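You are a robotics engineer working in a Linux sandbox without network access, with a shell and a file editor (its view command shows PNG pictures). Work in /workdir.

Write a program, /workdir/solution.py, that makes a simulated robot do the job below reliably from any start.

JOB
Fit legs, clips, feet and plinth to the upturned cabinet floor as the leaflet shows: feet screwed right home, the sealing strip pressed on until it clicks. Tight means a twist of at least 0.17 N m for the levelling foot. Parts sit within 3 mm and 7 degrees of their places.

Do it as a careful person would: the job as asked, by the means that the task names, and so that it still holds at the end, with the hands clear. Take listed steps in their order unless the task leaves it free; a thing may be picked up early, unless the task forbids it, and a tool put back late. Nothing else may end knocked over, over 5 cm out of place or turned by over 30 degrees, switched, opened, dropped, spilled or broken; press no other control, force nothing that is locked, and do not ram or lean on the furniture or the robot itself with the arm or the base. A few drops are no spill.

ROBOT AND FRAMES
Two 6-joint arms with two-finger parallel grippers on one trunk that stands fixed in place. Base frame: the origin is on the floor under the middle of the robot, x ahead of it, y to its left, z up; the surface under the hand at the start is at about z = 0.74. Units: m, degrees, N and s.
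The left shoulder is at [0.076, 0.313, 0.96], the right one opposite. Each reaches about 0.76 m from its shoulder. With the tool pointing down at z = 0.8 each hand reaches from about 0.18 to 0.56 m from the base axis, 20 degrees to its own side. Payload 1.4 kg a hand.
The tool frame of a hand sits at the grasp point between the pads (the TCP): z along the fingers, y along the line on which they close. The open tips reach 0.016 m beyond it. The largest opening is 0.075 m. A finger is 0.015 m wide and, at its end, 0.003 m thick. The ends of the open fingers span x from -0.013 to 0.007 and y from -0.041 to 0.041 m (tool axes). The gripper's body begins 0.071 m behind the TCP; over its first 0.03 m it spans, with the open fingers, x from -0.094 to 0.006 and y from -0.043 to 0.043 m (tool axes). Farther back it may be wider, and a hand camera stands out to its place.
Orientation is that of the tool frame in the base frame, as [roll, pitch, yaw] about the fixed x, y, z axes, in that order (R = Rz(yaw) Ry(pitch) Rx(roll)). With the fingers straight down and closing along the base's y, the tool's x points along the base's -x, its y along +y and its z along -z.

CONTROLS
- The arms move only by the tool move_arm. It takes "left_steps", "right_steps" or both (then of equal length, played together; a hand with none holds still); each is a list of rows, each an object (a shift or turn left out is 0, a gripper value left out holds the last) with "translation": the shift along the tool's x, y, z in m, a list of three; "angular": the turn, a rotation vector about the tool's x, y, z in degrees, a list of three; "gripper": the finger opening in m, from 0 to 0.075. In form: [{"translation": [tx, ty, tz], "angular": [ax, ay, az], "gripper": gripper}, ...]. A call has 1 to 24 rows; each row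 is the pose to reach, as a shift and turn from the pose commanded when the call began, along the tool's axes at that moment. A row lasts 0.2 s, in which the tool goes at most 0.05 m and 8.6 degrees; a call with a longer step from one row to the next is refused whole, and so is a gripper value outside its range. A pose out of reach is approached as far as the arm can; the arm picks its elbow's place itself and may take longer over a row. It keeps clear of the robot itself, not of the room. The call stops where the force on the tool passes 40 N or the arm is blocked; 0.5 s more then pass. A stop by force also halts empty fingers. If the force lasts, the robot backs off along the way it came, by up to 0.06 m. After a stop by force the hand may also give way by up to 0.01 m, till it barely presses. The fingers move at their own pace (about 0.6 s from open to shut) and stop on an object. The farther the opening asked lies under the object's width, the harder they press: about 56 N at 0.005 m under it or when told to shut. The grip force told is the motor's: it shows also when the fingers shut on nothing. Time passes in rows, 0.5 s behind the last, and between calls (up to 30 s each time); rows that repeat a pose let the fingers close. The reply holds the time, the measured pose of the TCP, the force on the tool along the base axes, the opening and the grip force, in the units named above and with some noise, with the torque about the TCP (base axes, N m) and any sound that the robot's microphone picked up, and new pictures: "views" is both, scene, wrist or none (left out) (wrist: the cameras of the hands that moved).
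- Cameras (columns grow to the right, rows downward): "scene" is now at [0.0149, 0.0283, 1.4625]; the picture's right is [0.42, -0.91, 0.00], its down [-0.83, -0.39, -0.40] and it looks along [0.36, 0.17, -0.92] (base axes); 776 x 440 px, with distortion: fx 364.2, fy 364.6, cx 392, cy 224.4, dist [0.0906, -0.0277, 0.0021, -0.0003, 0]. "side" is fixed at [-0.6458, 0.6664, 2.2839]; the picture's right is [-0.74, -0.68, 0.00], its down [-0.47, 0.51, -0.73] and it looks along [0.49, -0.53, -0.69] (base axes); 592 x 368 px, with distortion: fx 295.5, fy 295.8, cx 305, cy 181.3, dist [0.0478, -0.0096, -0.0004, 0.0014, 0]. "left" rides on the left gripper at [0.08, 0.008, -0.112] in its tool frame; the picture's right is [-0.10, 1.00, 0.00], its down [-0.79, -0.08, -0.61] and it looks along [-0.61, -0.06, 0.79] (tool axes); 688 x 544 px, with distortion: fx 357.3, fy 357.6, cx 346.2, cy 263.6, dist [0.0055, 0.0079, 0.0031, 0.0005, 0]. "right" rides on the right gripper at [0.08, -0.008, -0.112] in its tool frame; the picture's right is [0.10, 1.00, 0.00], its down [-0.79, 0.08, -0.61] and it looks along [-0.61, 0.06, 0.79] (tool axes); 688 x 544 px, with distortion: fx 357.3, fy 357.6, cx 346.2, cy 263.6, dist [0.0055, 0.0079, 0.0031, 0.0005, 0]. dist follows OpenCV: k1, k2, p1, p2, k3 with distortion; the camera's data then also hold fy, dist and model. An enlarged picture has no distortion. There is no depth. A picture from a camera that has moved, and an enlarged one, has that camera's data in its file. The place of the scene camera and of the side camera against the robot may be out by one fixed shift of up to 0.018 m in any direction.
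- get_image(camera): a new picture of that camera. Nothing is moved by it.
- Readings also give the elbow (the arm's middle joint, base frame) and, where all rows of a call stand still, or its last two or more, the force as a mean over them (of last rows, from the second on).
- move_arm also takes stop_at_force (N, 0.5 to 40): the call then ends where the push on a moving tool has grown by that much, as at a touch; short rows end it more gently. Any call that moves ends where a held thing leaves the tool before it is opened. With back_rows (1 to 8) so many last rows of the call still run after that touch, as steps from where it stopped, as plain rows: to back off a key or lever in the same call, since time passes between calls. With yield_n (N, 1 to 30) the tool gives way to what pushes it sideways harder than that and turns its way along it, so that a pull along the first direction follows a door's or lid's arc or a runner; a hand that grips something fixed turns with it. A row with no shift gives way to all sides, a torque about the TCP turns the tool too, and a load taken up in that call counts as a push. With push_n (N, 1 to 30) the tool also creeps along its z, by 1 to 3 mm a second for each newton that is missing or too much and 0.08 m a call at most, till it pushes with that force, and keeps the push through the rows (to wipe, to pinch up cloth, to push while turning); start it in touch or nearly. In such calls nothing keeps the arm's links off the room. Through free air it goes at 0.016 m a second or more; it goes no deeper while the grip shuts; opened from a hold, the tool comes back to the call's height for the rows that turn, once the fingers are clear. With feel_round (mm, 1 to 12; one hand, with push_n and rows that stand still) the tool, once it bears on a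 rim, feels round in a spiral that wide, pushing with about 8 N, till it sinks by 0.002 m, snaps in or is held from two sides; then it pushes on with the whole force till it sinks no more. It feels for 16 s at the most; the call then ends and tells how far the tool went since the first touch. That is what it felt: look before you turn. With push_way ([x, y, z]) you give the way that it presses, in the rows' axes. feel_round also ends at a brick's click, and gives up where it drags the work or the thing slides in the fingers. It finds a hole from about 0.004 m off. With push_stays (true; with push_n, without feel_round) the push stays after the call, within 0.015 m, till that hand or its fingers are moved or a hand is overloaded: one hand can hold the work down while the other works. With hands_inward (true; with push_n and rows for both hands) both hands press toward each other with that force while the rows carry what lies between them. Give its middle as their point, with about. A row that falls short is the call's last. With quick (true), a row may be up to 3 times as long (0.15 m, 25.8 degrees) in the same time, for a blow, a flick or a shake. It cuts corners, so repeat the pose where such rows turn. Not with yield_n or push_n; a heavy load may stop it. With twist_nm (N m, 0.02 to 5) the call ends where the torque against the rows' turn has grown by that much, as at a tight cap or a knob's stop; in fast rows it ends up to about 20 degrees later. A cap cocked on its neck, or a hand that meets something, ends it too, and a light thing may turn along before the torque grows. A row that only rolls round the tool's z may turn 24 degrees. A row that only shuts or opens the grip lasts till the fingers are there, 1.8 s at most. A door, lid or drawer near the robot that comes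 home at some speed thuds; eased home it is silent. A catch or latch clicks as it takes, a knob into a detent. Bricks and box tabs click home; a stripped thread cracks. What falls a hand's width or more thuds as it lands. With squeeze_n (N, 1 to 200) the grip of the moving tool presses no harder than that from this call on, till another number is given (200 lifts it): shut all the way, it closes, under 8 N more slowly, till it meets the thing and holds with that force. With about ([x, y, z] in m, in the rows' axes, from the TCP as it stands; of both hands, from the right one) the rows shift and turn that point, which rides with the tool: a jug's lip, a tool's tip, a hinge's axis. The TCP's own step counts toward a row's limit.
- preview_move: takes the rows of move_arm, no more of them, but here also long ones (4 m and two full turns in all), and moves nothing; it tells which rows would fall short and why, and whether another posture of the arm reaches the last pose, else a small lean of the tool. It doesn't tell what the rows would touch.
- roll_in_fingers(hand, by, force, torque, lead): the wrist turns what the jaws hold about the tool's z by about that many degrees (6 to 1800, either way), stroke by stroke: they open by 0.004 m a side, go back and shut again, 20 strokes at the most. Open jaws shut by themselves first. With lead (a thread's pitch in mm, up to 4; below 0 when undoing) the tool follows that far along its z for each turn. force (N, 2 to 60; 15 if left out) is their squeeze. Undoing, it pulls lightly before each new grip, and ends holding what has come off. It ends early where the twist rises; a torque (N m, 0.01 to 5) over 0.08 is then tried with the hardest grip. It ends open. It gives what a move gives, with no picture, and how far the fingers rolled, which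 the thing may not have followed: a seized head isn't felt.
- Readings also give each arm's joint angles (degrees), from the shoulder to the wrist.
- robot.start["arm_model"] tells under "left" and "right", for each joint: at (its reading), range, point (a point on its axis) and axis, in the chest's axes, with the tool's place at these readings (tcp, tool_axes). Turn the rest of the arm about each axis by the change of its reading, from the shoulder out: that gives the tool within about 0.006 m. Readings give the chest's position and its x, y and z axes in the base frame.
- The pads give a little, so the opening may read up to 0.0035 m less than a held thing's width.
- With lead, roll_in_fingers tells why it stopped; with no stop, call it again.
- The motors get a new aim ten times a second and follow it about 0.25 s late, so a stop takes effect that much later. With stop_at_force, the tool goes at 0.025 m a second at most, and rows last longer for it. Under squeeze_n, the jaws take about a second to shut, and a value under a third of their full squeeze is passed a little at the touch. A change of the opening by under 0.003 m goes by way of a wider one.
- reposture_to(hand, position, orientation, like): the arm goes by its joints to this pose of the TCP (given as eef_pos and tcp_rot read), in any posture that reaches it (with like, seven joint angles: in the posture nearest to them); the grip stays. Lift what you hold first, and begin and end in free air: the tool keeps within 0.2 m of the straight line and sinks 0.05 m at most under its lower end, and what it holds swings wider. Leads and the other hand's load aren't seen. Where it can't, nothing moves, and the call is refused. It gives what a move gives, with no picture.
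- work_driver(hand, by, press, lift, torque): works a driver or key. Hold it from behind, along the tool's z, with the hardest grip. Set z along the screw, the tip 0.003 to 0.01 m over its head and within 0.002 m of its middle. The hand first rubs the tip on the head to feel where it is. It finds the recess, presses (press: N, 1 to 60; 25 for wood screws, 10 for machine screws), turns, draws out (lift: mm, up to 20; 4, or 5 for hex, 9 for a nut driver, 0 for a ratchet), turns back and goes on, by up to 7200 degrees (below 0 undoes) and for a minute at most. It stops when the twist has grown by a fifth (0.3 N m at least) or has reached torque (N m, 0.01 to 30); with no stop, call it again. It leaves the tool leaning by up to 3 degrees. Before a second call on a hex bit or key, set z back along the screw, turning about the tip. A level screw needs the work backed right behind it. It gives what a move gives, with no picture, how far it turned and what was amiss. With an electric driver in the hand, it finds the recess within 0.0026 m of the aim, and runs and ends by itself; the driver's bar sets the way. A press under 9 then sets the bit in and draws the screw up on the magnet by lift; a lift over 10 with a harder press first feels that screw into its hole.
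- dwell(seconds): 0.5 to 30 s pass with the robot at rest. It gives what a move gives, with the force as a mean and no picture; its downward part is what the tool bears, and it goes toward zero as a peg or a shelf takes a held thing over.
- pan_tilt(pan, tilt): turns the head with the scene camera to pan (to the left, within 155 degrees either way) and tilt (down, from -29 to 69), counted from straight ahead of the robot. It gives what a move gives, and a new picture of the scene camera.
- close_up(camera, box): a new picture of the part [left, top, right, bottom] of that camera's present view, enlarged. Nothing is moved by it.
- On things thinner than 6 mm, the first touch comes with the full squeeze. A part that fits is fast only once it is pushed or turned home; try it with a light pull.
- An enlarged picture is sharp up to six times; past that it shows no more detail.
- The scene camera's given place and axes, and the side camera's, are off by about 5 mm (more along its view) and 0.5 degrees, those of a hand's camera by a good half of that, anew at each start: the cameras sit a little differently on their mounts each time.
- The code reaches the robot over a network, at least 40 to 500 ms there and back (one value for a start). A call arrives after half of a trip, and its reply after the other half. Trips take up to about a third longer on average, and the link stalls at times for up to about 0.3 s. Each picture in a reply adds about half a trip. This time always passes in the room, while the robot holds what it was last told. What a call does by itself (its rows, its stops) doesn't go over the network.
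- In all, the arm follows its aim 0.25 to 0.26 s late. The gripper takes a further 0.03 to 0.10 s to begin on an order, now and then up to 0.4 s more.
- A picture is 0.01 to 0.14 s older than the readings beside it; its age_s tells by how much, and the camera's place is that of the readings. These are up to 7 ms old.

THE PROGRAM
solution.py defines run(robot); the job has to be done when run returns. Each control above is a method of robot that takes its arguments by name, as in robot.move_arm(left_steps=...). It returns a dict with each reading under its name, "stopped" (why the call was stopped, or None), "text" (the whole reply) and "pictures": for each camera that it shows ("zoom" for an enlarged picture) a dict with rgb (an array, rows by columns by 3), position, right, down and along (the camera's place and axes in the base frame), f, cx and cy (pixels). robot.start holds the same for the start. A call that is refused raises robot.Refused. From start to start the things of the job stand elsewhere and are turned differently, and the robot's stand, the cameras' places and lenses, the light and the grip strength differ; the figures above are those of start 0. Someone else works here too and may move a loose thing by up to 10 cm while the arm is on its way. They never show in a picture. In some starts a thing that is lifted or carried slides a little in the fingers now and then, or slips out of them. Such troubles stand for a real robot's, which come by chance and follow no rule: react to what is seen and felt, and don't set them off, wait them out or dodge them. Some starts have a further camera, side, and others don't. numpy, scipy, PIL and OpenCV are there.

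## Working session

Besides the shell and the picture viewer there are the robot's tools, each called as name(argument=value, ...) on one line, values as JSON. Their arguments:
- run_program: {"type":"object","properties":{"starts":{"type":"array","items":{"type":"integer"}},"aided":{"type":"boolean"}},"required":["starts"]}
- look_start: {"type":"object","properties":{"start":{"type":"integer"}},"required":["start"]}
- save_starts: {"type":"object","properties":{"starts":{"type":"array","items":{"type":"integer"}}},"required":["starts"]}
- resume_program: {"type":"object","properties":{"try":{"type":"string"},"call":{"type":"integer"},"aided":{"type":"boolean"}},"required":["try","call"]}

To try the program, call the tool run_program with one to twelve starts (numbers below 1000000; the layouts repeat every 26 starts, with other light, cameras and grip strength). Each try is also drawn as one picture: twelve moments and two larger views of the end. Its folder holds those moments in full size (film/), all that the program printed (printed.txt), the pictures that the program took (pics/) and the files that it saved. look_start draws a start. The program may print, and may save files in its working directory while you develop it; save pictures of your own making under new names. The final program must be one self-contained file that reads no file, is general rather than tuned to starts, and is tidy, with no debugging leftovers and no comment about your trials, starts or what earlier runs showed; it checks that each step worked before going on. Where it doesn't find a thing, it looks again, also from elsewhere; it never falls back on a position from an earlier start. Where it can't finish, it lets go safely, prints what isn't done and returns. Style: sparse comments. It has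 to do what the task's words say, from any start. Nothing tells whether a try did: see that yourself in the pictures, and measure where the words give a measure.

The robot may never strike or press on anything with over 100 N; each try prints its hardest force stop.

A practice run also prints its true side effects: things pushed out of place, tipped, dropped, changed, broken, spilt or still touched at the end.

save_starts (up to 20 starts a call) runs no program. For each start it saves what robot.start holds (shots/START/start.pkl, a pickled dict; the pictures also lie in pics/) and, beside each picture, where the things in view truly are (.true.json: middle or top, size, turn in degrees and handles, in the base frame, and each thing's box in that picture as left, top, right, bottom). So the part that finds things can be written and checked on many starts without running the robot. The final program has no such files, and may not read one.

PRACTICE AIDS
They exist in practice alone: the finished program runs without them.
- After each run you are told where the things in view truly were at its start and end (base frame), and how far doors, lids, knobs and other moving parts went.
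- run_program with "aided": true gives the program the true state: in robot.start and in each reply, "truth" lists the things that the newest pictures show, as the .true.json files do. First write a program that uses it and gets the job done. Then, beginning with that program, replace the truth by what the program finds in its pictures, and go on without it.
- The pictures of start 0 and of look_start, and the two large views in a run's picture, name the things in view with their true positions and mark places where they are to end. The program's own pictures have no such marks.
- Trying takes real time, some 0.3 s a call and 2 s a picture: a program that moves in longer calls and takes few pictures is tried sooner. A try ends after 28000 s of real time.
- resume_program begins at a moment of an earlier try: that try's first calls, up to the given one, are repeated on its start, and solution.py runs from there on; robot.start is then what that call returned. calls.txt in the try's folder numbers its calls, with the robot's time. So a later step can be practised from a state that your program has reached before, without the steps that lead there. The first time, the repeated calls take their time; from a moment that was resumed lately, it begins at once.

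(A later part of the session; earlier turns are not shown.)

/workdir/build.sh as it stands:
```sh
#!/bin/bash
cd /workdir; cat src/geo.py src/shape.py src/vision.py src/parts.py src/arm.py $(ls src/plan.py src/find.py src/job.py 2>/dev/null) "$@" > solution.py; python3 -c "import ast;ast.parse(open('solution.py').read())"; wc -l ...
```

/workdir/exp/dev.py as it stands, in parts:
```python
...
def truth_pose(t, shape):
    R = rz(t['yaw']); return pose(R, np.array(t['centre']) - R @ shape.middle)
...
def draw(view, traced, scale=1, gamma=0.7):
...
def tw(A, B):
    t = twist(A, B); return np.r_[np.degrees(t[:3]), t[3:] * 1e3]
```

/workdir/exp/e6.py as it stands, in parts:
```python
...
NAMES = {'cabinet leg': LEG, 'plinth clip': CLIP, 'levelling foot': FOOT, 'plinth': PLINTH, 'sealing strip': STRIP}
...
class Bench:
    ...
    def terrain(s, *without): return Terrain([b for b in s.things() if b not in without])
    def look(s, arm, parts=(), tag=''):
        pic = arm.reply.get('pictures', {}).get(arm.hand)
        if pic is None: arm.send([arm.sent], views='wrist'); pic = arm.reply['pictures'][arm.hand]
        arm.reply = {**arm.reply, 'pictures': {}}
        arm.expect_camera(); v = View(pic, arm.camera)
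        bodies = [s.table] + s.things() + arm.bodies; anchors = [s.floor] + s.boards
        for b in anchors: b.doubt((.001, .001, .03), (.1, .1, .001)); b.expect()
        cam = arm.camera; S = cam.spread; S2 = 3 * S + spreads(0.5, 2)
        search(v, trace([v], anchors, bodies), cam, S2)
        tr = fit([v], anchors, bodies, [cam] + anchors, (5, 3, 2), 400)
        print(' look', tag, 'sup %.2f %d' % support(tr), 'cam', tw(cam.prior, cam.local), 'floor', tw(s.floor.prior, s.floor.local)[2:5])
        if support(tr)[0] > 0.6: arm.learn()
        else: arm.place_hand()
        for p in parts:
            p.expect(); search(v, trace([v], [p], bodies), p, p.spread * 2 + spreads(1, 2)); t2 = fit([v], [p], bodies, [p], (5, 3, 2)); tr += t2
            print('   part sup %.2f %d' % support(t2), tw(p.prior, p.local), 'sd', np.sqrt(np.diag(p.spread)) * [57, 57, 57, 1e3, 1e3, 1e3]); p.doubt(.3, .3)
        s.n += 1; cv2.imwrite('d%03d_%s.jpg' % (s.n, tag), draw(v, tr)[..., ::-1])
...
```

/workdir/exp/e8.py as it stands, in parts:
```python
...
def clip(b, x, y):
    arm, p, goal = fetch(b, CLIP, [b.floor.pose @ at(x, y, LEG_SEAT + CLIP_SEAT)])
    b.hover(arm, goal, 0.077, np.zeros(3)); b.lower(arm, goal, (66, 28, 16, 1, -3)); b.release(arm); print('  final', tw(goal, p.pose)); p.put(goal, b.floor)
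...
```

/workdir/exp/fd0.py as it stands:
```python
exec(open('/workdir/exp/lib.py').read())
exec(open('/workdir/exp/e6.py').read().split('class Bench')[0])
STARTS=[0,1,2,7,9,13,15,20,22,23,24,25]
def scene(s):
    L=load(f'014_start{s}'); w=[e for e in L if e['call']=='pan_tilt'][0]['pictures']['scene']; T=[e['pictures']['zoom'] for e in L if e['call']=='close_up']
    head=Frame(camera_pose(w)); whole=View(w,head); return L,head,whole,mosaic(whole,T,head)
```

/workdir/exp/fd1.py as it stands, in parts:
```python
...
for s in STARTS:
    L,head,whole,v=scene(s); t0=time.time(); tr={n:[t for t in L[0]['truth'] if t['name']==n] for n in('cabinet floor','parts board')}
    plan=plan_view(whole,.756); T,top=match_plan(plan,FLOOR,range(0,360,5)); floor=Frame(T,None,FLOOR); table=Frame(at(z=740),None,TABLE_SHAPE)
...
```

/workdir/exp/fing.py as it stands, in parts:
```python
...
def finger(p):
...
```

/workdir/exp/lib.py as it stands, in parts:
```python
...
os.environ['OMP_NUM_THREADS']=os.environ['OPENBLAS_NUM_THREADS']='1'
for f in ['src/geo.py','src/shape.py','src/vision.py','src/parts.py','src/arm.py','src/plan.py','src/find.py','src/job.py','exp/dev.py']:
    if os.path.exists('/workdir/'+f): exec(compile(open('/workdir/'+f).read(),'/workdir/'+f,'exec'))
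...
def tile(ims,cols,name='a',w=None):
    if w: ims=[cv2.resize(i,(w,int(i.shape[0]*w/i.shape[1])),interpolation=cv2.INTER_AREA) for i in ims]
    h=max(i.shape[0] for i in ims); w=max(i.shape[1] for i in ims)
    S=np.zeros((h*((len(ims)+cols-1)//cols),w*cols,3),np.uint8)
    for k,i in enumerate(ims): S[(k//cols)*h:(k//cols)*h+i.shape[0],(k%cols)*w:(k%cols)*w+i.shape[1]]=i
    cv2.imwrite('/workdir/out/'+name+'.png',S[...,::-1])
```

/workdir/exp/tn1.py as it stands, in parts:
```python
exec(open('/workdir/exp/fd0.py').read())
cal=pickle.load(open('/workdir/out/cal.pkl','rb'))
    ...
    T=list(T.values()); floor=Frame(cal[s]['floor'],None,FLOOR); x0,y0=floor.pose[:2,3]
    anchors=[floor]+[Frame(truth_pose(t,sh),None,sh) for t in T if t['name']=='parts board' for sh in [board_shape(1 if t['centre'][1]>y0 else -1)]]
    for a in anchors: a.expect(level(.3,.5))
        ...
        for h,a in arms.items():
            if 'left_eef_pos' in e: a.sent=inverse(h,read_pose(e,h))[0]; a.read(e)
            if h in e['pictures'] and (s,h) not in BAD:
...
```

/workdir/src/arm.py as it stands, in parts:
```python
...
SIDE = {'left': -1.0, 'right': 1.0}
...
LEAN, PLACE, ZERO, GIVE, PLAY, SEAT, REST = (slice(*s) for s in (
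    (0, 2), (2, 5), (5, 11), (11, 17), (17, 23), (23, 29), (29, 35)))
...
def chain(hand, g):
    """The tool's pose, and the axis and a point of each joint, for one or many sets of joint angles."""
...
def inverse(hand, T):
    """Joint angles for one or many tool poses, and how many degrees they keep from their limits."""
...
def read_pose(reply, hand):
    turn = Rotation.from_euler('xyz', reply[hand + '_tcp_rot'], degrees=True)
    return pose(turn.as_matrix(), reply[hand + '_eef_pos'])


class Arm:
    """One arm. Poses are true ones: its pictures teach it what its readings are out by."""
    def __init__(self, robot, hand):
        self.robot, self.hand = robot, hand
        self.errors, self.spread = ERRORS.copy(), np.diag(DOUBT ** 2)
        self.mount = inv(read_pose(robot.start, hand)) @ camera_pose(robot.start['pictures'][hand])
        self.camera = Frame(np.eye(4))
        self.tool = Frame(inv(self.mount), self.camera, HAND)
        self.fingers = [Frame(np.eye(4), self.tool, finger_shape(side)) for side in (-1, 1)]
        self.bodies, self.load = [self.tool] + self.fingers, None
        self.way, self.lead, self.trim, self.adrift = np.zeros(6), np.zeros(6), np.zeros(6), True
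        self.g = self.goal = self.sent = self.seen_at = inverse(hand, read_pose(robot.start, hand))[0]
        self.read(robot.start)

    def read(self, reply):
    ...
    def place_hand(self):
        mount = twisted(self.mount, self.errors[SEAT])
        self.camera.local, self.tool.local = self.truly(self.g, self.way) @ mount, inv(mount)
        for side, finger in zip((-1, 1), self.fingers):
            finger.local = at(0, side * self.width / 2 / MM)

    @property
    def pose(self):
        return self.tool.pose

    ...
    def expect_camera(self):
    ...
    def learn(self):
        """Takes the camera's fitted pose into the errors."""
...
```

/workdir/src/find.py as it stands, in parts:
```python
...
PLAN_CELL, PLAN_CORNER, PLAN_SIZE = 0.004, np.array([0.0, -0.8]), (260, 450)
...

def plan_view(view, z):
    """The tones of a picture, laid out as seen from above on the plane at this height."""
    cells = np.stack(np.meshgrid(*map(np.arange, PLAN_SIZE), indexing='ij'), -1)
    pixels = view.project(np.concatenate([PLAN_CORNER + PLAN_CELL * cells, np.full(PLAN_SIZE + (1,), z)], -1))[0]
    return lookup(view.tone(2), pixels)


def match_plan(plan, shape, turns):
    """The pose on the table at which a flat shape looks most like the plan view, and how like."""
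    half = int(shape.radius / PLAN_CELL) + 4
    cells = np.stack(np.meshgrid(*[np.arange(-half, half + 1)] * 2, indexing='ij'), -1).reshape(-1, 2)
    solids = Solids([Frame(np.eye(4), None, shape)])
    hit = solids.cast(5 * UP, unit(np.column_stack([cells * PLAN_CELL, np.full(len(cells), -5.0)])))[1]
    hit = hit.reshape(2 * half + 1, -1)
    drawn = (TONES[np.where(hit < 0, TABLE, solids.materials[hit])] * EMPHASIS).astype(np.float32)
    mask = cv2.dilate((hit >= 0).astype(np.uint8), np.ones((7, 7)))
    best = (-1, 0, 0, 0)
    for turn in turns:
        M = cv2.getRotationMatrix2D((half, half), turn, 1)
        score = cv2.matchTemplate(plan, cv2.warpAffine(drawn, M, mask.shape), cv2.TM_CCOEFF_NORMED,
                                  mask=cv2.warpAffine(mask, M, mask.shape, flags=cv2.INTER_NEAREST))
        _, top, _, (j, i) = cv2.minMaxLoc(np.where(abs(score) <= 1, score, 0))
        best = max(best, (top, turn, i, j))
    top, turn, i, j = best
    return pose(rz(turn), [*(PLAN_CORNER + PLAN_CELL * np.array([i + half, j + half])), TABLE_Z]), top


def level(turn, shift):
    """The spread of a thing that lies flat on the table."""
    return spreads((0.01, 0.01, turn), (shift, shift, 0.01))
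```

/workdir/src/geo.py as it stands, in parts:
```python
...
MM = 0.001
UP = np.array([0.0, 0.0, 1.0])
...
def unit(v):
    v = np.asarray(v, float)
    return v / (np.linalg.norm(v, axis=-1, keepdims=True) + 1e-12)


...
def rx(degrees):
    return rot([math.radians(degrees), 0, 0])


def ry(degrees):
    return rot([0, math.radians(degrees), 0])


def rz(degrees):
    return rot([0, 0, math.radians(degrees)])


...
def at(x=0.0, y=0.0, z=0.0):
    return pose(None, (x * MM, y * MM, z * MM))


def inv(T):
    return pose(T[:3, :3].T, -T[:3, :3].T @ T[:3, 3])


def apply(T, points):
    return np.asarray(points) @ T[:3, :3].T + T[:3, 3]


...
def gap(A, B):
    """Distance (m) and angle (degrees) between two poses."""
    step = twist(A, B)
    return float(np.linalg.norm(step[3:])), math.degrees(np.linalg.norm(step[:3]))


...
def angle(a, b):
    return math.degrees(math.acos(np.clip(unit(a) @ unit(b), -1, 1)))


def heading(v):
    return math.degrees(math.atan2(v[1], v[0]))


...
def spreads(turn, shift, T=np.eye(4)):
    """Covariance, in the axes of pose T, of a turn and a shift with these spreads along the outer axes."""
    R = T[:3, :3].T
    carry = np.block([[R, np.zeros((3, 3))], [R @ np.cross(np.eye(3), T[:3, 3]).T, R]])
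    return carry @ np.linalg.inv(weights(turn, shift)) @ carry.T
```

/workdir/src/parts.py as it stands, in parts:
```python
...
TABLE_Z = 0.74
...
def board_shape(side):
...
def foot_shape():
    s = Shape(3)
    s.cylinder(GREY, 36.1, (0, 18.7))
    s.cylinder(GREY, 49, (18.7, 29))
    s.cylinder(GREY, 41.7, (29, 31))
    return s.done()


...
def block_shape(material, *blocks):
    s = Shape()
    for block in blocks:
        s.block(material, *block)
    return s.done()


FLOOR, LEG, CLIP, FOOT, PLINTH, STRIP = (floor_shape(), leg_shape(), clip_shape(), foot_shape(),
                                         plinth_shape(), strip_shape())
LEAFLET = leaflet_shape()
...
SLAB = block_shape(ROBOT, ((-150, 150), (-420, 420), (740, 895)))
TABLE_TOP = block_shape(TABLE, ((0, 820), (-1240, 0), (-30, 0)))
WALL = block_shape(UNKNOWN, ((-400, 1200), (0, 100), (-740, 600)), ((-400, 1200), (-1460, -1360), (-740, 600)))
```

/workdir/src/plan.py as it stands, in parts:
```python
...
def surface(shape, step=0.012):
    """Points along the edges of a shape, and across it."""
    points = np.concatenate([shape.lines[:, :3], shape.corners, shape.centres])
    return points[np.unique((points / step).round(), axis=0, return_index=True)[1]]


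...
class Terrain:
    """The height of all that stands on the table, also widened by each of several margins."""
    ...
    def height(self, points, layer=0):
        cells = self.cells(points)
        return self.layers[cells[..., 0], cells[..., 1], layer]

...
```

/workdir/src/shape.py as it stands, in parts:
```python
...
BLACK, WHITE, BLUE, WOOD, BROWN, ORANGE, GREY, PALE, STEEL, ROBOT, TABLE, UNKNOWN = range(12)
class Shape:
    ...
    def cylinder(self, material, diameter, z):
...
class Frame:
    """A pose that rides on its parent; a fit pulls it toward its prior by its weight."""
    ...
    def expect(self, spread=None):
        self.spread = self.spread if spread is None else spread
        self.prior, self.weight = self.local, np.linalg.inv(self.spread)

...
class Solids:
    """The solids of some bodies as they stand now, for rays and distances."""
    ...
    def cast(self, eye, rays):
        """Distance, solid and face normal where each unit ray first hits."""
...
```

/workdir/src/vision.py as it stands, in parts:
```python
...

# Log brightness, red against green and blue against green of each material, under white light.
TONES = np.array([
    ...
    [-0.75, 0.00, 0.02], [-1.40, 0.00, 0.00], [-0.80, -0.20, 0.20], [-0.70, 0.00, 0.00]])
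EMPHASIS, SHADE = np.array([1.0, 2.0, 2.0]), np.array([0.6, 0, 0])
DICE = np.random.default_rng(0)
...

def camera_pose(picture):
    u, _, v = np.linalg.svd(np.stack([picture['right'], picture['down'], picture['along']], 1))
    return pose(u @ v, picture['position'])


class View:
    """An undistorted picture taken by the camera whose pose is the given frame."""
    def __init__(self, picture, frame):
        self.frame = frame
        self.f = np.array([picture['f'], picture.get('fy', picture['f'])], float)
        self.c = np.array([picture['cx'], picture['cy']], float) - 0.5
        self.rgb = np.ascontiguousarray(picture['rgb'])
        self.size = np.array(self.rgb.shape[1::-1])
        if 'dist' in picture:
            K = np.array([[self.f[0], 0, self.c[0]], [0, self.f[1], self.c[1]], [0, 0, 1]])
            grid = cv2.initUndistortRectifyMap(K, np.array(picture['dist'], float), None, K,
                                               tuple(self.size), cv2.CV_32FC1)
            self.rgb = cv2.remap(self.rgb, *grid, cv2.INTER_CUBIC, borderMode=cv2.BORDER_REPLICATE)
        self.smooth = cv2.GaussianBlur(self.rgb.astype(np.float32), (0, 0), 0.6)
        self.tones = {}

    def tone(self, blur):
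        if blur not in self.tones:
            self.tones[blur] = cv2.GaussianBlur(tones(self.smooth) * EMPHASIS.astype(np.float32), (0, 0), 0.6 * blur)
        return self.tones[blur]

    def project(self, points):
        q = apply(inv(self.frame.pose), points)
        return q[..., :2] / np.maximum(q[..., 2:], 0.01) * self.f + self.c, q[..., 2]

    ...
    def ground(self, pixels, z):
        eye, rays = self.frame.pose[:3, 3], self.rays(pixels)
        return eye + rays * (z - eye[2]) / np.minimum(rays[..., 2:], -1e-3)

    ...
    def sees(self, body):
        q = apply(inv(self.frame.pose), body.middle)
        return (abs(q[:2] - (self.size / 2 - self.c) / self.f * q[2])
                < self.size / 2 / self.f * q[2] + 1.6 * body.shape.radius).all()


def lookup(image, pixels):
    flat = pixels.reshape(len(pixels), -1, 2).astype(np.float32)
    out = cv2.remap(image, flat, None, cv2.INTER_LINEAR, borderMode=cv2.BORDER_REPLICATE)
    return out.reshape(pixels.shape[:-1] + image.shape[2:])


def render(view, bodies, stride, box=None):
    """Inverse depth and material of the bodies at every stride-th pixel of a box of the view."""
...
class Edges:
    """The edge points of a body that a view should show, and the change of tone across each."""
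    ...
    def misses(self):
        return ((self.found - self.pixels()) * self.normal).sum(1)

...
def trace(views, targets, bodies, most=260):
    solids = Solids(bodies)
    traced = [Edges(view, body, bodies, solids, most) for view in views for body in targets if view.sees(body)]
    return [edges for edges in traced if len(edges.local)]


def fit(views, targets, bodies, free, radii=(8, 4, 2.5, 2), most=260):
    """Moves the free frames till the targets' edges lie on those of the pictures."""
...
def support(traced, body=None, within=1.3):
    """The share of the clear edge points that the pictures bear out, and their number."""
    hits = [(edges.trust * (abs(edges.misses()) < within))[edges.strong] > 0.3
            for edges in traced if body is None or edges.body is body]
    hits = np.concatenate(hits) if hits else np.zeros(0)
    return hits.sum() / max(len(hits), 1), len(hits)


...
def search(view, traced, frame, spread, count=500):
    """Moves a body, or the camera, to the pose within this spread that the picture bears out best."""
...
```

```bash
cd /workdir && python3 - <<'E'
p='src/vision.py'; s=open(p).read()
a=s.index('# Log brightness'); b=s.index('def camera_pose')
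s=s[:a]+'''# For each material, lit and shaded: log brightness, warmth and hue against white, then their spreads.
LOOKS = np.array([
    [[-1.25, -0.012, 0.012, 0.30, 0.025, 0.018], [-1.85, 0.05, 0.005, 0.33, 0.065, 0.035]],
    [[0.00, -0.03, 0.000, 0.15, 0.035, 0.018], [-0.60, 0.00, 0.000, 0.40, 0.040, 0.018]],
    [[-0.60, -0.28, -0.010, 0.15, 0.030, 0.020], [-1.50, -0.26, 0.000, 0.25, 0.050, 0.030]],
    [[-0.48, 0.215, -0.064, 0.14, 0.028, 0.016], [-1.05, 0.24, -0.058, 0.35, 0.055, 0.020]],
    [[-0.85, 0.24, -0.003, 0.28, 0.040, 0.017], [-1.15, 0.35, -0.030, 0.22, 0.030, 0.018]],
    [[-0.65, 0.45, -0.010, 0.17, 0.070, 0.045], [-1.45, 0.59, -0.020, 0.33, 0.100, 0.060]],
    [[-0.47, 0.00, 0.000, 0.16, 0.018, 0.012], [-1.05, 0.07, -0.005, 0.28, 0.065, 0.018]],
    [[-0.17, -0.012, -0.004, 0.13, 0.018, 0.012], [-0.55, 0.03, -0.003, 0.25, 0.040, 0.014]],
    [[-0.70, 0.03, 0.000, 0.25, 0.035, 0.015], [-1.30, 0.06, 0.000, 0.28, 0.045, 0.020]],
    [[-1.30, 0.00, 0.000, 0.50, 0.050, 0.030], [-1.30, 0.00, 0.000, 0.50, 0.050, 0.030]],
    [[-0.82, -0.16, -0.030, 0.16, 0.020, 0.015], [-1.45, -0.15, -0.025, 0.35, 0.040, 0.025]],
    [[-0.80, 0.00, 0.000, 0.90, 0.300, 0.100], [-0.80, 0.00, 0.000, 0.90, 0.300, 0.100]]], np.float32)
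TONES = LOOKS[:, 0, :3]
EMPHASIS, SHADE = np.array([1.0, 3.4, 3.0], np.float32), np.array([0.6, 0, 0])
DICE = np.random.default_rng(0)


def tones(rgb):
    log = np.log(np.maximum(rgb, 0) + np.float32(14))
    return log @ np.array([[1 / 3, 0.5, 0.77], [1 / 3, 0, -1.41], [1 / 3, -0.5, 0.64]], np.float32)


def likelihoods(tone):
    """The log likelihood of each material at each pixel of a white-balanced picture."""
    planes = np.ascontiguousarray(np.moveaxis(tone, -1, 0))

    def likelihood(look):
        miss = sum(((plane - mean) / spread) ** 2 for plane, mean, spread in zip(planes, look, look[3:]))
        return -np.log(look[3:]).sum() - 5.5 * np.log1p(miss / 8)

    return np.stack([np.maximum(likelihood(lit), likelihood(shaded)) for lit, shaded in LOOKS])


'''+s[b:]
s=s.replace("EMPHASIS.astype(np.float32)","EMPHASIS")
open(p,'w').write(s)
p='src/parts.py'; s=open(p).read()
s=s.replace("""    s.cylinder(GREY, 36.1, (0, 18.7))
""","""    s.cylinder(GREY, 36.1, (0, 18.7))
    s.cylinder(BLACK, 22, (-0.1, 1))
""")
s=s.replace("TABLE_TOP = block_shape(TABLE, ((0, 820), (-1240, 0), (-30, 0)))\n","")
s=s.replace("WALL = block_shape(UNKNOWN, ((-400, 1200), (0, 100), (-740, 600)), ((-400, 1200), (-1460, -1360), (-740, 600)))\n","")
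open(p,'w').write(s)
p='src/arm.py'; s=open(p).read()
s=s.replace("""        self.bodies, self.load = [self.tool] + self.fingers, None
""","""        self.links = [Frame(np.eye(4), None, block_shape(ROBOT, ((-half, half), (-half, half), (-back, length))))
                      for half, back, length in ((55, 70, 310), (48, 45, 285), (45, 35, 110))]
        self.bodies, self.load = [self.tool] + self.fingers + self.links, None
""")
s=s.replace("""            finger.local = at(0, side * self.width / 2 / MM)
""","""            finger.local = at(0, side * self.width / 2 / MM)
        _, axes, points = chain(self.hand, self.g + self.errors[ZERO])
        for link, a, b in zip(self.links, points[1:], points[2:]):
            link.local = self.base @ pose(np.stack([np.cross(axes[1], unit(b - a)), axes[1], unit(b - a)], 1), a)
""")
open(p,'w').write(s)
p='src/find.py'; s=open(p).read()
a=s.index('def plan_view'); s=s[:a]+'''def plan_view(view, z):
    """The tones of a picture, laid out as seen from above on the plane at this height."""
    cells = np.stack(np.meshgrid(*map(np.arange, PLAN_SIZE), indexing='ij'), -1)
    pixels = view.project(np.concatenate([PLAN_CORNER + PLAN_CELL * cells, np.full(PLAN_SIZE + (1,), z)], -1))[0]
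    return lookup(view.tone(2), pixels)


def match_plan(plan, shape, turns, paint, method):
    """The pose on the table at which a flat shape, painted by its materials, is most like the plan view."""
    half = int(shape.radius / PLAN_CELL) + 4
    cells = np.stack(np.meshgrid(*[np.arange(-half, half + 1)] * 2, indexing='ij'), -1).reshape(-1, 2)
    solids = Solids([Frame(np.eye(4), None, shape)])
    hit = solids.cast(5 * UP, unit(np.column_stack([cells * PLAN_CELL, np.full(len(cells), -5.0)])))[1]
    hit = hit.reshape(2 * half + 1, -1)
    drawn = paint[np.where(hit < 0, TABLE, solids.materials[hit])].astype(np.float32)
    mask = cv2.dilate((hit >= 0).astype(np.uint8), np.ones((7, 7)))
    best = (-1, 0, 0, 0)
    for turn in turns:
        M = cv2.getRotationMatrix2D((half, half), turn, 1)
        score = cv2.matchTemplate(plan, cv2.warpAffine(drawn, M, mask.shape), method,
                                  mask=cv2.warpAffine(mask, M, mask.shape, flags=cv2.INTER_NEAREST))
        _, top, _, (j, i) = cv2.minMaxLoc(np.where(np.isfinite(score), score, 0))
        best = max(best, (top, turn, i, j))
    _, turn, i, j = best
    return pose(rz(turn), [*(PLAN_CORNER + PLAN_CELL * np.array([i + half, j + half])), TABLE_Z])


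def level(turn, shift):
    """The spread of a thing that lies flat on the table."""
    return spreads((0.01, 0.01, turn), (shift, shift, 0.01))


def turned_all(step, span, *leans):
    return [rz(turn) @ lean for lean in leans for turn in range(0, span, step)]


I3 = np.eye(3)
COUNT = {PLINTH: 1, STRIP: 1, LEG: 4, FOOT: 4, CLIP: 2}
NAME = {PLINTH: 'plinth', STRIP: 'sealing strip', LEG: 'leg', FOOT: 'foot', CLIP: 'clip'}
RESTS = {
    LEG: turned_all(18, 90, I3, rx(180)) + turned_all(15, 360, ry(94), ry(75)) + turned_all(45, 360, ry(20)),
    FOOT: [I3, rx(180)] + turned_all(30, 360, ry(23), ry(70)),
    CLIP: turned_all(15, 360, I3) + turned_all(20, 360, rx(22), rx(-22), ry(22), ry(-22), ry(90), rx(-90)),
    PLINTH: turned_all(6, 360, I3, rx(90), rx(-90)),
    STRIP: turned_all(4, 180, I3, rx(180)) + turned_all(4, 360, rx(90)),
    LEAFLET: [rz(turn) for turn in range(-130, -49, 4)]}


class Study:
    """A view at half size, with how well each material suits each pixel and what is known to be there."""

    def __init__(self, view, bodies, arms):
        self.view, self.arms = view, [Frame(body.pose, None, body.shape) for body in arms]
        tone = view.tone(2)[::2, ::2] / EMPHASIS
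        label = render(view, bodies + self.arms, 2)[1]
        shifts = [np.median(tone[label == m], 0) - TONES[m] for m in (TABLE, WOOD) if (label == m).sum() > 1500]
        self.odds = likelihoods(tone - np.mean(shifts or [np.median(tone, (0, 1)) - TONES[UNKNOWN]], 0).astype(np.float32))
        self.anything = self.odds[[BLACK, WOOD, BROWN, ORANGE, GREY, PALE, TABLE]].max(0) - 1.5
        self.explain(bodies)

    def explain(self, bodies):
        self.near, self.label = render(self.view, bodies + self.arms, 2)
        blind = cv2.dilate((self.label == ROBOT).astype(np.uint8), np.ones((9, 9))) | (self.label == UNKNOWN)
        self.open, self.plain = (blind == 0).astype(np.float32), self.anything.copy()
        for material in set(np.unique(self.label)) - {ROBOT, UNKNOWN}:
            there = cv2.dilate((self.label == material).astype(np.uint8), np.ones((3, 3))) > 0
            self.plain[there] = np.maximum(self.plain, self.odds[material])[there]

    def evidence(self, material):
        """From -1 to 1: whether this material suits each pixel better than what is known to be there."""
        return np.clip((self.odds[material] - self.plain) / 1.5, -1, 1) * self.open

    def box(self, body, stride=2):
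        spots = self.view.project(apply(body.pose, body.shape.corners))[0] / stride
        return np.clip([spots.min(0), spots.max(0) + 1], -200, 200 + self.view.size // stride).astype(int)

    def judge(self, body):
        """The evidence for a body summed over its outline, and the part of it in view, both in square metres."""
        (a, b), (c, d) = box = np.clip(self.box(body), 0, self.near.shape[::-1])
        near, label = render(self.view, [body], 2, box)
        row, column = np.nonzero((near > self.near[b:d, a:c] * 0.995) & (near > 0) & (self.open[b:d, a:c] > 0))
        area = (2 / self.view.f[0] / near[row, column]) ** 2
        odds = self.odds[label[row, column], row + b, column + a] - self.plain[row + b, column + a]
        return float(np.clip(odds / 1.5, -1, 1) @ area), float(area.sum())

    def blobs(self, shape):
        """Unexplained patches of a shape's material: their area and their middle pixel."""
        mask = (cv2.blur(self.evidence(shape.materials[0]), (3, 3)) > 0.35).astype(np.uint8)
        _, _, stats, middles = cv2.connectedComponentsWithStats(cv2.morphologyEx(mask, cv2.MORPH_CLOSE, np.ones((5, 5))))
        spots = self.view.ground(2 * middles[1:], TABLE_Z + 0.03)
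        areas = stats[1:, 4] * (2 * self.view.project(spots)[1] / self.view.f[0]) ** 2
        return [(area, 2 * middle) for area, middle in zip(areas, middles[1:]) if area > 0.04 * shape.radius ** 2 * (
            0.5 if shape.radius > 0.1 else 4)]

    def landed(self, shape, turns, pixels, terrain):
        """Poses of a shape, so turned, that has come down along these pixels' rays onto the terrain."""
        points = (surface(shape) - shape.middle) @ np.swapaxes(turns, 1, 2)
        points[..., :2] -= 0.003 * unit(points[..., :2])
        heights = TABLE_Z - points[..., 2].min(1)[:, None] + np.arange(0, 0.13, 0.003)
        middles = np.stack([self.view.ground(pixels, z[:, None]) for z in heights.T], 1)
        poses = np.tile(np.eye(4), (len(turns), 1, 1))
        for T, R, spots, way in zip(poses, turns, points, middles):
            free = (way[:, None, 2] + spots[:, 2] - terrain.height(way[:, None] + spots)).min(1) > -0.0025
            T[:3, :3], T[:3, 3] = R, way[np.argmax(free)] - R @ shape.middle
        return poses

    def guesses(self, shape, pixel, terrain, count):
        """The resting poses, unlike each other, whose outlines best cover the evidence near a pixel."""
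        turns = np.array(RESTS[shape])
        depth = self.view.project(self.view.ground(pixel, TABLE_Z + 0.03))[1]
        size = shape.radius * self.view.f[0] / depth
        k = int(np.clip(size / (100 if shape.radius > 0.1 else 40) + 0.5, 1, 4))
        reach, pad = int(0.8 * size / 2 / k) + 1, 400
        evidence = self.evidence(shape.materials[0]) * (self.near * (depth - shape.radius) < 1)
        evidence = np.pad(cv2.blur(evidence, (k | 1, k | 1))[::k, ::k], pad)
        pixels = np.tile(pixel, (len(turns), 1))
        for keep in (len(turns) // 2, 0):
            scores = []
            for T, spot in zip(self.landed(shape, turns, pixels, terrain), pixels):
                body = Frame(T, None, shape)
                box = self.box(body, 2 * k)
                outline = (render(self.view, [body], 2 * k, box)[1] == shape.materials[0]).astype(np.float32)
                (a, b), (c, d) = box + pad + [[-reach], [reach]]
                _, score, _, shift = cv2.minMaxLoc(cv2.matchTemplate(evidence[b:d, a:c], outline, cv2.TM_CCORR))
                spot += 2 * k * (np.array(shift) - reach)
                scores.append(score)
            order = np.argsort(scores)[::-1][:keep or None]
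            turns, pixels, reach = turns[order], pixels[order], reach // 3 + 1
        chosen = []
        for T in self.landed(shape, turns, pixels, terrain):
            if len(chosen) < count and all(turn_between(shape, T, other) > 28 for other in chosen):
                chosen.append(T)
        return chosen


def turn_between(shape, A, B):
    return min(gap(A, B @ same)[1] for same in SAME[shape])


def weigh(body, studies, bodies):
    """Fits a guessed body to the pictures. Returns its merit, and whether they bear it out."""
    studies = sorted((study for study in studies if study.judge(body)[1] > 0), key=lambda study: -sharpness(study, body))[:3]
    if not studies:
        return 0.0, False
    body.expect(spreads((7, 7, 7), (4, 4, 2), pose(body.pose[:3, :3], -body.pose[:3, :3] @ -0 * body.shape.middle)))
    return 0.0, False
'''
open(p,'w').write(s)
E
```

```text
(no output)
```

```bash
cd /workdir && python3 - <<'E'
p='src/find.py'; s=open(p).read()
a=s.index('def turn_between'); s=s[:a]+'''def turn_between(shape, A, B):
    return min(gap(A, B @ same)[1] for same in SAME[shape])


def round_middle(body, turn, shift):
    """The spread of turns about a body's middle and of shifts, along the base's axes."""
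    R = body.pose[:3, :3]
    return spreads(turn, shift, pose(R, -R @ body.shape.middle))


def merit(body, studies, traced):
    """How much of the pictures a body explains, and whether they bear it out."""
    evidence, area = np.sum([study.judge(body) for study in studies], 0)
    edges = sum(((e.trust > 0.15) & (abs(e.misses()) < 1.6)).sum() - 0.5 * len(e.trust) for e in traced)
    share, count = support(traced, within=1.8)
    return (evidence + edges * body.shape.spacing * 6 * MM ** 2,
            count >= 15 and evidence > 0.3 * area and evidence / area + share > 1.05)


def best_guess(shape, pixel, study, studies, bodies, terrain):
    """The pose of a shape near this pixel that the pictures bear out best, as a body, or None."""
    spot = study.view.ground(pixel, TABLE_Z + 0.03)
    guesses = [Frame(T, None, shape) for T in study.guesses(shape, pixel, terrain, 4)]
    others = [other for other in studies if other is not study and other.judge(guesses[0])[1] > 0.1 * shape.radius ** 2]
    studies = [study] + sorted(others, key=lambda other: other.view.project(spot)[1] / other.view.f[0])[:2]
    views, results = [other.view for other in studies], []
    for body in guesses:
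        turn = 2 if shape.radius > 0.1 else 6
        body.expect(round_middle(body, turn, (4, 4, 2)))
        search(views[0], trace(views[:1], [body], bodies + [body]), body, body.spread, 300)
        fit(views[:1], [body], bodies + [body], [body], (4, 2.5), 150)
        traced = fit(views, [body], bodies + study.arms * 0 + [body], [body], (5, 3, 2), 150)
        results.append((*merit(body, studies, traced), body))
        DEBUG(shape, body, results[-1], studies, traced)
    _, good, body = max(results, key=lambda result: result[0])
    return body if good else None


def detect(shape, count, studies, bodies, terrain):
    """Finds up to count more bodies of a shape."""
    found, tried = [], []
    while len(found) < count and len(tried) < count + 5:
        blobs = [(area, pixel, study) for study in studies for area, pixel in study.blobs(shape)
                 if not any(study is other and np.linalg.norm(pixel - spot) < 12 for spot, other in tried)]
        if not blobs:
            break
        _, pixel, study = max(blobs, key=lambda blob: blob[0])
        tried.append((pixel, study))
        body = best_guess(shape, pixel, study, studies, bodies + found, terrain)
        if body is not None:
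            found.append(body)
            for study in studies:
                study.explain(bodies + found)
    return found
'''
s=s.replace("RESTS = {","""SAME = {LEG: [pose(rz(turn)) for turn in range(0, 360, 90)], FOOT: [pose(rz(turn)) for turn in range(0, 360, 15)],
        CLIP: [at(), at(z=20) @ pose(ry(180))], PLINTH: [at()], STRIP: [at(), pose(rz(180))], LEAFLET: [at()]}
RESTS = {""")
s=s.replace("bodies + study.arms * 0 + [body]","bodies + [body]")
open(p,'w').write(s)
p='src/vision.py'; s=open(p).read()
s=s.replace("""        self.tones = {}
""","""        self.tones, self.hiders = {}, []
""")
s=s.replace("""    solids = Solids(bodies)
    traced = [Edges(view, body, bodies, solids, most) for view in views for body in targets if view.sees(body)]
""","""    traced = []
    for view in views:
        solids = Solids(bodies + view.hiders)
        traced += [Edges(view, body, bodies, solids, most) for body in targets if view.sees(body)]
""")
open(p,'w').write(s)
p='src/find.py'; s=open(p).read()
s=s.replace("""    def __init__(self, view, bodies, arms):
        self.view, self.arms = view, [Frame(body.pose, None, body.shape) for body in arms]
""","""    def __init__(self, view, bodies):
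        self.view = view
""").replace("bodies + self.arms, 2","bodies + self.view.hiders, 2")
open(p,'w').write(s)
E
cat > src/world.py <<'E'


class Trouble(Exception):
    """A step did not go as it should."""


class World:
    """What is known of the table and the things on it."""

    def __init__(self, robot):
        self.robot = robot
        self.arms = {hand: Arm(robot, hand) for hand in SIDE}
        self.slab, self.table, self.walls = (Frame(np.eye(4), None, SLAB) for _ in range(3))
        self.extent = np.zeros((0, 2))
        self.spread_table(np.array([[0.1, -0.6], [1.1, 0.95]]))
        self.anchors, self.fixtures, self.parts = [], [], []

    @property
    def bodies(self):
        return [self.table, self.slab] + self.anchors + self.fixtures + self.parts

    def terrain(self, *without):
        held = [arm.load for arm in self.arms.values()]
        return Terrain([body for body in self.bodies + [self.walls] if body not in [*without, *held]])

    def freeze(self, view):
        """Fixes a view, and the arms in it, as they stand now."""
        view.frame = Frame(view.frame.pose)
        view.hiders = [Frame(body.pose, None, body.shape) for arm in self.arms.values() for body in arm.bodies]
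        return view

    def spread_table(self, corners):
        (x0, y0), (x1, y1) = corners / MM
        top = TABLE_Z / MM
        self.table.shape = block_shape(TABLE, ((x0 + 5, x1 - 5), (y0 + 5, y1 - 5), (top - 30, top)))
        self.walls.shape = block_shape(UNKNOWN, ((-200, 900), (y1, y1 + 200), (0, 1600)),
                                       ((-200, 900), (y0 - 300, y0 - 100), (0, 1600)))

    def measure_table(self, study):
        blue = (study.odds[TABLE] > study.odds[:ROBOT].max(0) + 2).astype(np.uint8)
        row, column = np.nonzero(cv2.morphologyEx(blue, cv2.MORPH_OPEN, np.ones((5, 5))))
        spots = study.view.ground(2 * np.column_stack([column, row]), TABLE_Z)[:, :2]
        sharp = np.linalg.norm(spots - study.view.frame.pose[:2, 3], axis=1) < 1.6 * (study.view.frame.pose[2, 3] - TABLE_Z)
        if sharp.sum() > 500:
            spots = np.concatenate([self.extent, np.percentile(spots[sharp], (0.05, 99.95), 0)])
            self.extent = np.array([spots.min(0), spots.max(0)])
            self.spread_table(self.extent)

    def locate_anchors(self, whole, view):
        """Finds the cabinet floor and the boards beside it, and with them the head camera's true place."""
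        plan = plan_view(whole, TABLE_Z + 0.016)
        T = match_plan(plan, FLOOR, range(0, 360, 5), TONES * EMPHASIS, cv2.TM_CCOEFF_NORMED)
        self.floor = Frame(T, None, FLOOR)
        x, y = ((T[:2, 3] - PLAN_CORNER) / PLAN_CELL).astype(int)
        tone = plan / EMPHASIS
        around = tone[max(x - 40, 0):x + 60, y - 130:y + 130].reshape(-1, 3)
        blue = around[around[:, 1] < np.percentile(around[:, 1], 35)]
        odds = likelihoods(tone - np.median(blue, 0) + TONES[TABLE])
        wood = np.clip(odds[WOOD] - odds.max(0) + 1.5, 0, 1) - np.clip(odds[TABLE] - odds.max(0) + 1.5, 0, 1)
        self.anchors = [self.floor]
        for side in (1, -1):
            shape, own = board_shape(side), wood * ((np.arange(PLAN_SIZE[1]) - y) * side > 0)
            paint = np.where(np.arange(len(TONES)) == WOOD, 1, -1)
            self.anchors.append(Frame(match_plan(own.astype(np.float32), shape, range(-130, -49, 3), paint, cv2.TM_CCORR), None, shape))
        for anchor in self.anchors:
            anchor.expect(level(3, 8))
            search(view, trace([view], [anchor], self.bodies), anchor, anchor.spread)
            anchor.expect()
        view.frame.expect(spreads(0.5, 12))
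        return fit([view], self.anchors, self.bodies, [view.frame] + self.anchors, (12, 6, 3, 2), 400)
E
sed -i "s#src/plan.py src/find.py src/job.py#src/plan.py src/find.py src/world.py src/job.py#" build.sh; sed -i "s#'src/find.py',#'src/find.py','src/world.py',#" exp/lib.py
cat > exp/fd2.py <<'E'
exec(open('/workdir/exp/fd0.py').read())
BAD={(0,'right'),(9,'right'),(13,'right'),(22,'right')}
class R: pass
V=os.environ.get('V')
def DEBUG(shape,body,res,studies,traced):
    if V:
        ev,ar=np.sum([s.judge(body) for s in studies],0); print('    ',NAME.get(shape,'leaflet'),(body.middle*1e3).round(),'tilt %.0f yaw %.0f'%(angle(body.pose[:3,2],UP),heading(body.pose[:3,0])),'merit %.0f'%(res[0]*1e6),res[1],'ev %.2f area %.0f'%(ev/(ar+1e-9),ar*1e6),'sup %.2f %d'%support(traced,within=1.8),len(studies))
ims=[]
for s in [int(a) for a in sys.argv[1:]] or STARTS:
    L,head,whole,v=scene(s); t0=time.time(); T={}
    for e in L[:8]:
        for t in e.get('truth',[]): T.setdefault((t['name'],tuple(np.round(t['centre'],2))),t)
    for e in L[8:]:
        for t in e.get('truth',[]):
            if not any(np.linalg.norm(np.array(t['centre'])-u['centre'])<.03 for u in T.values()): T[(t['name'],tuple(np.round(t['centre'],2)))]=t
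    T=list(T.values()); r=R(); r.start=L[0]; w=World(r)
    k=[i for i,e in enumerate(L) if e['call']=='pan_tilt'][0]
    for h,a in w.arms.items(): a.read(L[k])
    v.hiders=[Frame(b.pose,None,b.shape) for a in w.arms.values() for b in a.bodies]
    tr=w.locate_anchors(whole,v); D=truth_pose([t for t in T if t['name']=='cabinet floor'][0],FLOOR)@inv(w.floor.pose)
    print(s,'sup',[round(support(tr,a)[0],2) for a in w.anchors],[tw(truth_pose(t,b.shape),D@b.pose)[2:5] for b in w.anchors[1:] for t in T if t['name']=='parts board' and abs(t['centre'][1]-b.pose[1,3])<.1],'t %.1f'%(time.time()-t0))
    st=Study(v,w.bodies); w.measure_table(st); st.explain(w.bodies); studies=[st]
    w.fixtures=detect(LEAFLET,1,studies,w.bodies,w.terrain()); print('  table',w.extent.ravel(),'leaflet',[(f.pose[:3,3],round(heading(f.pose[:3,0]))) for f in w.fixtures],'t %.1f'%(time.time()-t0))
    def find():
        for sh in COUNT: w.parts+=detect(sh,COUNT[sh]-sum(p.shape is sh for p in w.parts),studies,w.bodies,w.terrain())
    def report():
        msg=''; used=[]
        for t in T:
            if t['name'] in NAMES:
                c=[(np.linalg.norm(apply(D,p.middle)-t['centre']),i) for i,p in enumerate(w.parts) if p.shape is NAMES[t['name']]]
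                if not c or min(c)[0]>.03: msg+=f" MISS {t['name'][-5:]}{t['centre'][:2]}"; continue
                d,i=min(c); p=w.parts[i]; used.append(i); tl=angle(p.pose[:3,2],UP); dy=(heading(p.pose[:3,0])-t['yaw']+180)%360-180
                if p.shape is STRIP: dy=(dy+90)%180-90
                if d>.004 or abs(tl-t['tilt'])>5 or (p.shape in(STRIP,PLINTH,CLIP) and abs(dy)>5): msg+=f" | {t['name'][-5:]}{t['centre'][:2]} d{d*1e3:.0f} T{tl:.0f}/{t['tilt']:.0f} y{dy:.0f}"
        print('  ',len(w.parts),msg,['FALSE %s %s'%(NAME[p.shape],p.middle) for i,p in enumerate(w.parts) if i not in used],'t %.1f'%(time.time()-t0))
    find(); report()
    if V:
        im=draw(v,trace([v],w.parts+w.fixtures,w.bodies)); ims.append(im)
    if len(w.parts)<12:
      for e in L[k+1:]:
        for h,a in w.arms.items():
            if 'left_eef_pos' in e: a.sent=inverse(h,read_pose(e,h))[0]; a.read(e)
        for h,a in w.arms.items():
            if h in e['pictures'] and (s,h) not in BAD:
                a.expect_camera(); u=View(e['pictures'][h],a.camera); bodies=w.bodies+a.bodies
                search(u,trace([u],w.anchors,bodies),a.camera,3*a.camera.spread+spreads(.5,2)); tr=fit([u],w.anchors,bodies,[a.camera],(5,3,2),400)
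                if support(tr)[0]>.6:
                    a.learn(); studies.append(Study(w.freeze(u),w.bodies)); w.measure_table(studies[-1])
      for st in studies: st.explain(w.bodies)
      find(); report()
if V: tile(ims,2,w=1000)
E
V=1 python3 exp/fd2.py 2 2>&1 | tail -70
```

```text
     foot [298. -67. 773.] tilt 23 yaw 180 merit 2074 True ev 0.89 area 1963 sup 0.86 56 1
     foot [296. -65. 773.] tilt 15 yaw -89 merit 1914 True ev 0.87 area 2003 sup 0.84 55 1
     foot [295. -69. 773.] tilt 19 yaw 90 merit 1908 True ev 0.87 area 1992 sup 0.65 54 1
     foot [299. -68. 774.] tilt 68 yaw -180 merit 1362 True ev 0.87 area 1979 sup 0.59 59 1
     foot [472. 607. 767.] tilt 0 yaw 0 merit 1657 True ev 0.70 area 2122 sup 0.80 60 1
     foot [472. 603. 774.] tilt 70 yaw 180 merit 1239 True ev 0.66 area 2127 sup 0.67 64 1
     foot [468. 607. 774.] tilt 68 yaw -90 merit 1326 True ev 0.65 area 2179 sup 0.73 56 1
     foot [473. 604. 774.] tilt 67 yaw -150 merit 1315 True ev 0.65 area 2163 sup 0.69 55 1
     foot [614. 142. 793.] tilt 173 yaw 0 merit -520 False ev -0.05 area 2000 sup 0.44 48 1
     foot [621. 130. 789.] tilt 70 yaw -180 merit 60 False ev 0.20 area 1919 sup 0.23 30 1
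     foot [614. 133. 791.] tilt 72 yaw -150 merit 64 False ev 0.18 area 1980 sup 0.37 35 1
     foot [614. 137. 795.] tilt 71 yaw 150 merit -209 False ev 0.12 area 1956 sup 0.34 50 1
     foot [629. 238. 812.] tilt 74 yaw -120 merit -19 False ev 0.15 area 1979 sup 0.51 45 1
     foot [622. 224. 809.] tilt 4 yaw 0 merit -181 False ev 0.04 area 2007 sup 0.47 30 1
     foot [629. 231. 815.] tilt 70 yaw 150 merit -28 False ev 0.12 area 1986 sup 0.48 48 1
     foot [627. 229. 812.] tilt 66 yaw 59 merit -369 False ev 0.01 area 1566 sup 0.45 75 1
     foot [505. 722. 784.] tilt 73 yaw 60 merit -218 False ev -0.01 area 2034 sup 0.52 82 1
     foot [511. 722. 780.] tilt 71 yaw 120 merit 73 False ev 0.12 area 1473 sup 0.46 41 1
     foot [508. 726. 780.] tilt 69 yaw 90 merit -64 False ev 0.10 area 1786 sup 0.46 80 1
     foot [505. 723. 784.] tilt 69 yaw 30 merit -165 False ev 0.03 area 1886 sup 0.48 88 1
     foot [186. 323. 762.] tilt 71 yaw -0 merit -260 False ev 0.13 area 714 sup 0.07 29 1
     foot [178. 321. 762.] tilt 69 yaw -120 merit -168 False ev 0.34 area 481 sup 0.32 31 1
     foot [177. 328. 761.] tilt 22 yaw 150 merit -124 False ev 0.35 area 444 sup 0.26 27 1
     foot [172. 328. 761.] tilt 23 yaw -30 merit 24 False ev 0.35 area 429 sup 0.26 27 1
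     foot [184. 125. 762.] tilt 75 yaw 0 merit 210 False ev 0.43 area 598 sup 0.50 24 1
     foot [177. 133. 762.] tilt 68 yaw -120 merit -114 False ev 0.55 area 435 sup 0.30 27 1
     foot [179. 127. 762.] tilt 68 yaw 120 merit -142 False ev 0.49 area 462 sup 0.38 42 1
     foot [172. 124. 761.] tilt 23 yaw -0 merit 115 False ev 0.56 area 417 sup 0.26 27 1
     foot [619. 431. 821.] tilt 73 yaw -150 merit -581 False ev -0.17 area 2052 sup 0.59 39 1
     foot [630. 433. 846.] tilt 70 yaw -120 merit -2323 False ev -0.83 area 2094 sup 0.14 43 1
     foot [617. 429. 835.] tilt 18 yaw 0 merit -1202 False ev -0.40 area 1858 sup 0.27 33 1
     foot [615. 424. 818.] tilt 24 yaw 120 merit -532 False ev -0.16 area 1974 sup 0.47 32 1
     clip [223.  94. 761.] tilt 16 yaw -27 merit 1913 True ev 0.87 area 1351 sup 0.98 98 1
     clip [228. 104. 760.] tilt 15 yaw 153 merit 1395 True ev 0.66 area 1383 sup 0.78 105 1
     clip [232.  96. 761.] tilt 19 yaw 60 merit 1421 True ev 0.66 area 1376 sup 0.73 113 1
     clip [222. 102. 756.] tilt 18 yaw -120 merit 1442 True ev 0.68 area 1377 sup 0.76 110 1
   10  | t leg[0.431, 0.436] d11 T92/100 y82 MISS  clip[0.223, 0.555] MISS t leg[0.442, -0.023] MISS t leg[0.334, 0.608] MISS t leg[0.332, 0.068] |  foot[0.284, -0.078] d6 T23/0 y77 MISS  foot[0.262, 0.621] MISS strip[0.375, -0.135] ['FALSE sealing strip [0.59 0.21 0.77]', 'FALSE leg [0.18 0.05 0.76]', 'FALSE leg [ 0.18 -0.18  0.76]', 'FALSE leg [0.18 0.2  0.77]'] t 7.2
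     foot [25015.  6073.   761.] tilt 23 yaw -30 merit 0 False ev 0.00 area 0 sup 0.00 0 1
     foot [24897.  6045.   762.] tilt 70 yaw 0 merit 0 False ev 0.00 area 0 sup 0.00 0 1
     foot [24897.  6045.   762.] tilt 70 yaw 30 merit 0 False ev 0.00 area 0 sup 0.00 0 1
     foot [24897.  6045.   762.] tilt 70 yaw 60 merit 0 False ev 0.00 area 0 sup 0.00 0 1
     foot [18734. -4749.   761.] tilt 23 yaw -30 merit 0 False ev 0.00 area 0 sup 0.00 0 1
     foot [18648. -4726.   762.] tilt 70 yaw 0 merit 0 False ev 0.00 area 0 sup 0.00 0 1
     foot [18648. -4726.   762.] tilt 70 yaw 30 merit 0 False ev 0.00 area 0 sup 0.00 0 1
     foot [18648. -4726.   762.] tilt 70 yaw 60 merit 0 False ev 0.00 area 0 sup 0.00 0 1
     foot [187868.  80773.   1552.] tilt 23 yaw -30 merit 0 False ev 0.00 area 0 sup 0.00 0 1
     foot [186976.  80390.   1550.] tilt 70 yaw 0 merit 0 False ev 0.00 area 0 sup 0.00 0 1
     foot [186976.  80390.   1550.] tilt 70 yaw 30 merit 0 False ev 0.00 area 0 sup 0.00 0 1
     foot [186976.  80390.   1550.] tilt 70 yaw 60 merit 0 False ev 0.00 area 0 sup 0.00 0 1
     foot [17095. -2101.   761.] tilt 23 yaw -30 merit 0 False ev 0.00 area 0 sup 0.00 0 1
     foot [17016. -2091.   762.] tilt 70 yaw 0 merit 0 False ev 0.00 area 0 sup 0.00 0 1
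     foot [17016. -2091.   762.] tilt 70 yaw 30 merit 0 False ev 0.00 area 0 sup 0.00 0 1
     foot [17016. -2091.   762.] tilt 70 yaw 60 merit 0 False ev 0.00 area 0 sup 0.00 0 1
     foot [116867.  23482.    761.] tilt 23 yaw -30 merit 0 False ev 0.00 area 0 sup 0.00 0 1
     foot [116325.  23375.    762.] tilt 70 yaw 0 merit 0 False ev 0.00 area 0 sup 0.00 0 1
     foot [116325.  23375.    762.] tilt 70 yaw 30 merit 0 False ev 0.00 area 0 sup 0.00 0 1
     foot [116325.  23375.    762.] tilt 70 yaw 60 merit 0 False ev 0.00 area 0 sup 0.00 0 1
     foot [616.  79. 791.] tilt 67 yaw -60 merit -2344 False ev -0.05 area 5402 sup 0.17 144 3
     foot [619.  86. 783.] tilt 69 yaw -180 merit -1332 False ev 0.02 area 5769 sup 0.10 96 3
     foot [615.  95. 787.] tilt 68 yaw 120 merit -805 False ev 0.19 area 5282 sup 0.12 105 3
     foot [627.  99. 815.] tilt 24 yaw -60 merit -1199 False ev 0.11 area 5158 sup 0.11 119 3
     clip [17689. -1496.   757.] tilt 22 yaw 120 merit 0 False ev 0.00 area 0 sup 0.00 0 1
     clip [17689. -1496.   757.] tilt 22 yaw 160 merit 0 False ev 0.00 area 0 sup 0.00 0 1
     clip [17689. -1496.   757.] tilt 22 yaw -160 merit 0 False ev 0.00 area 0 sup 0.00 0 1
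     clip [17689. -1496.   757.] tilt 22 yaw -120 merit 0 False ev 0.00 area 0 sup 0.00 0 1
     clip [243. 570. 762.] tilt 1 yaw 170 merit 2812 True ev 0.72 area 3042 sup 0.65 222 3
     clip [237. 566. 761.] tilt 2 yaw -101 merit 4083 True ev 0.85 area 3183 sup 0.89 218 3
     clip [243. 567. 763.] tilt 1 yaw -10 merit 491 False ev 0.43 area 2881 sup 0.40 212 3
     clip [239. 563. 763.] tilt 3 yaw 12 merit 234 False ev 0.50 area 3067 sup 0.31 207 3
   11  | t leg[0.431, 0.436] d11 T92/100 y82 MISS t leg[0.442, -0.023] MISS t leg[0.334, 0.608] MISS t leg[0.332, 0.068] |  foot[0.284, -0.078] d6 T23/0 y77 MISS  foot[0.262, 0.621] MISS strip[0.375, -0.135] ['FALSE sealing strip [0.59 0.21 0.77]', 'FALSE leg [0.18 0.05 0.76]', 'FALSE leg [ 0.18 -0.18  0.76]', 'FALSE leg [0.18 0.2  0.77]'] t 9.9
```

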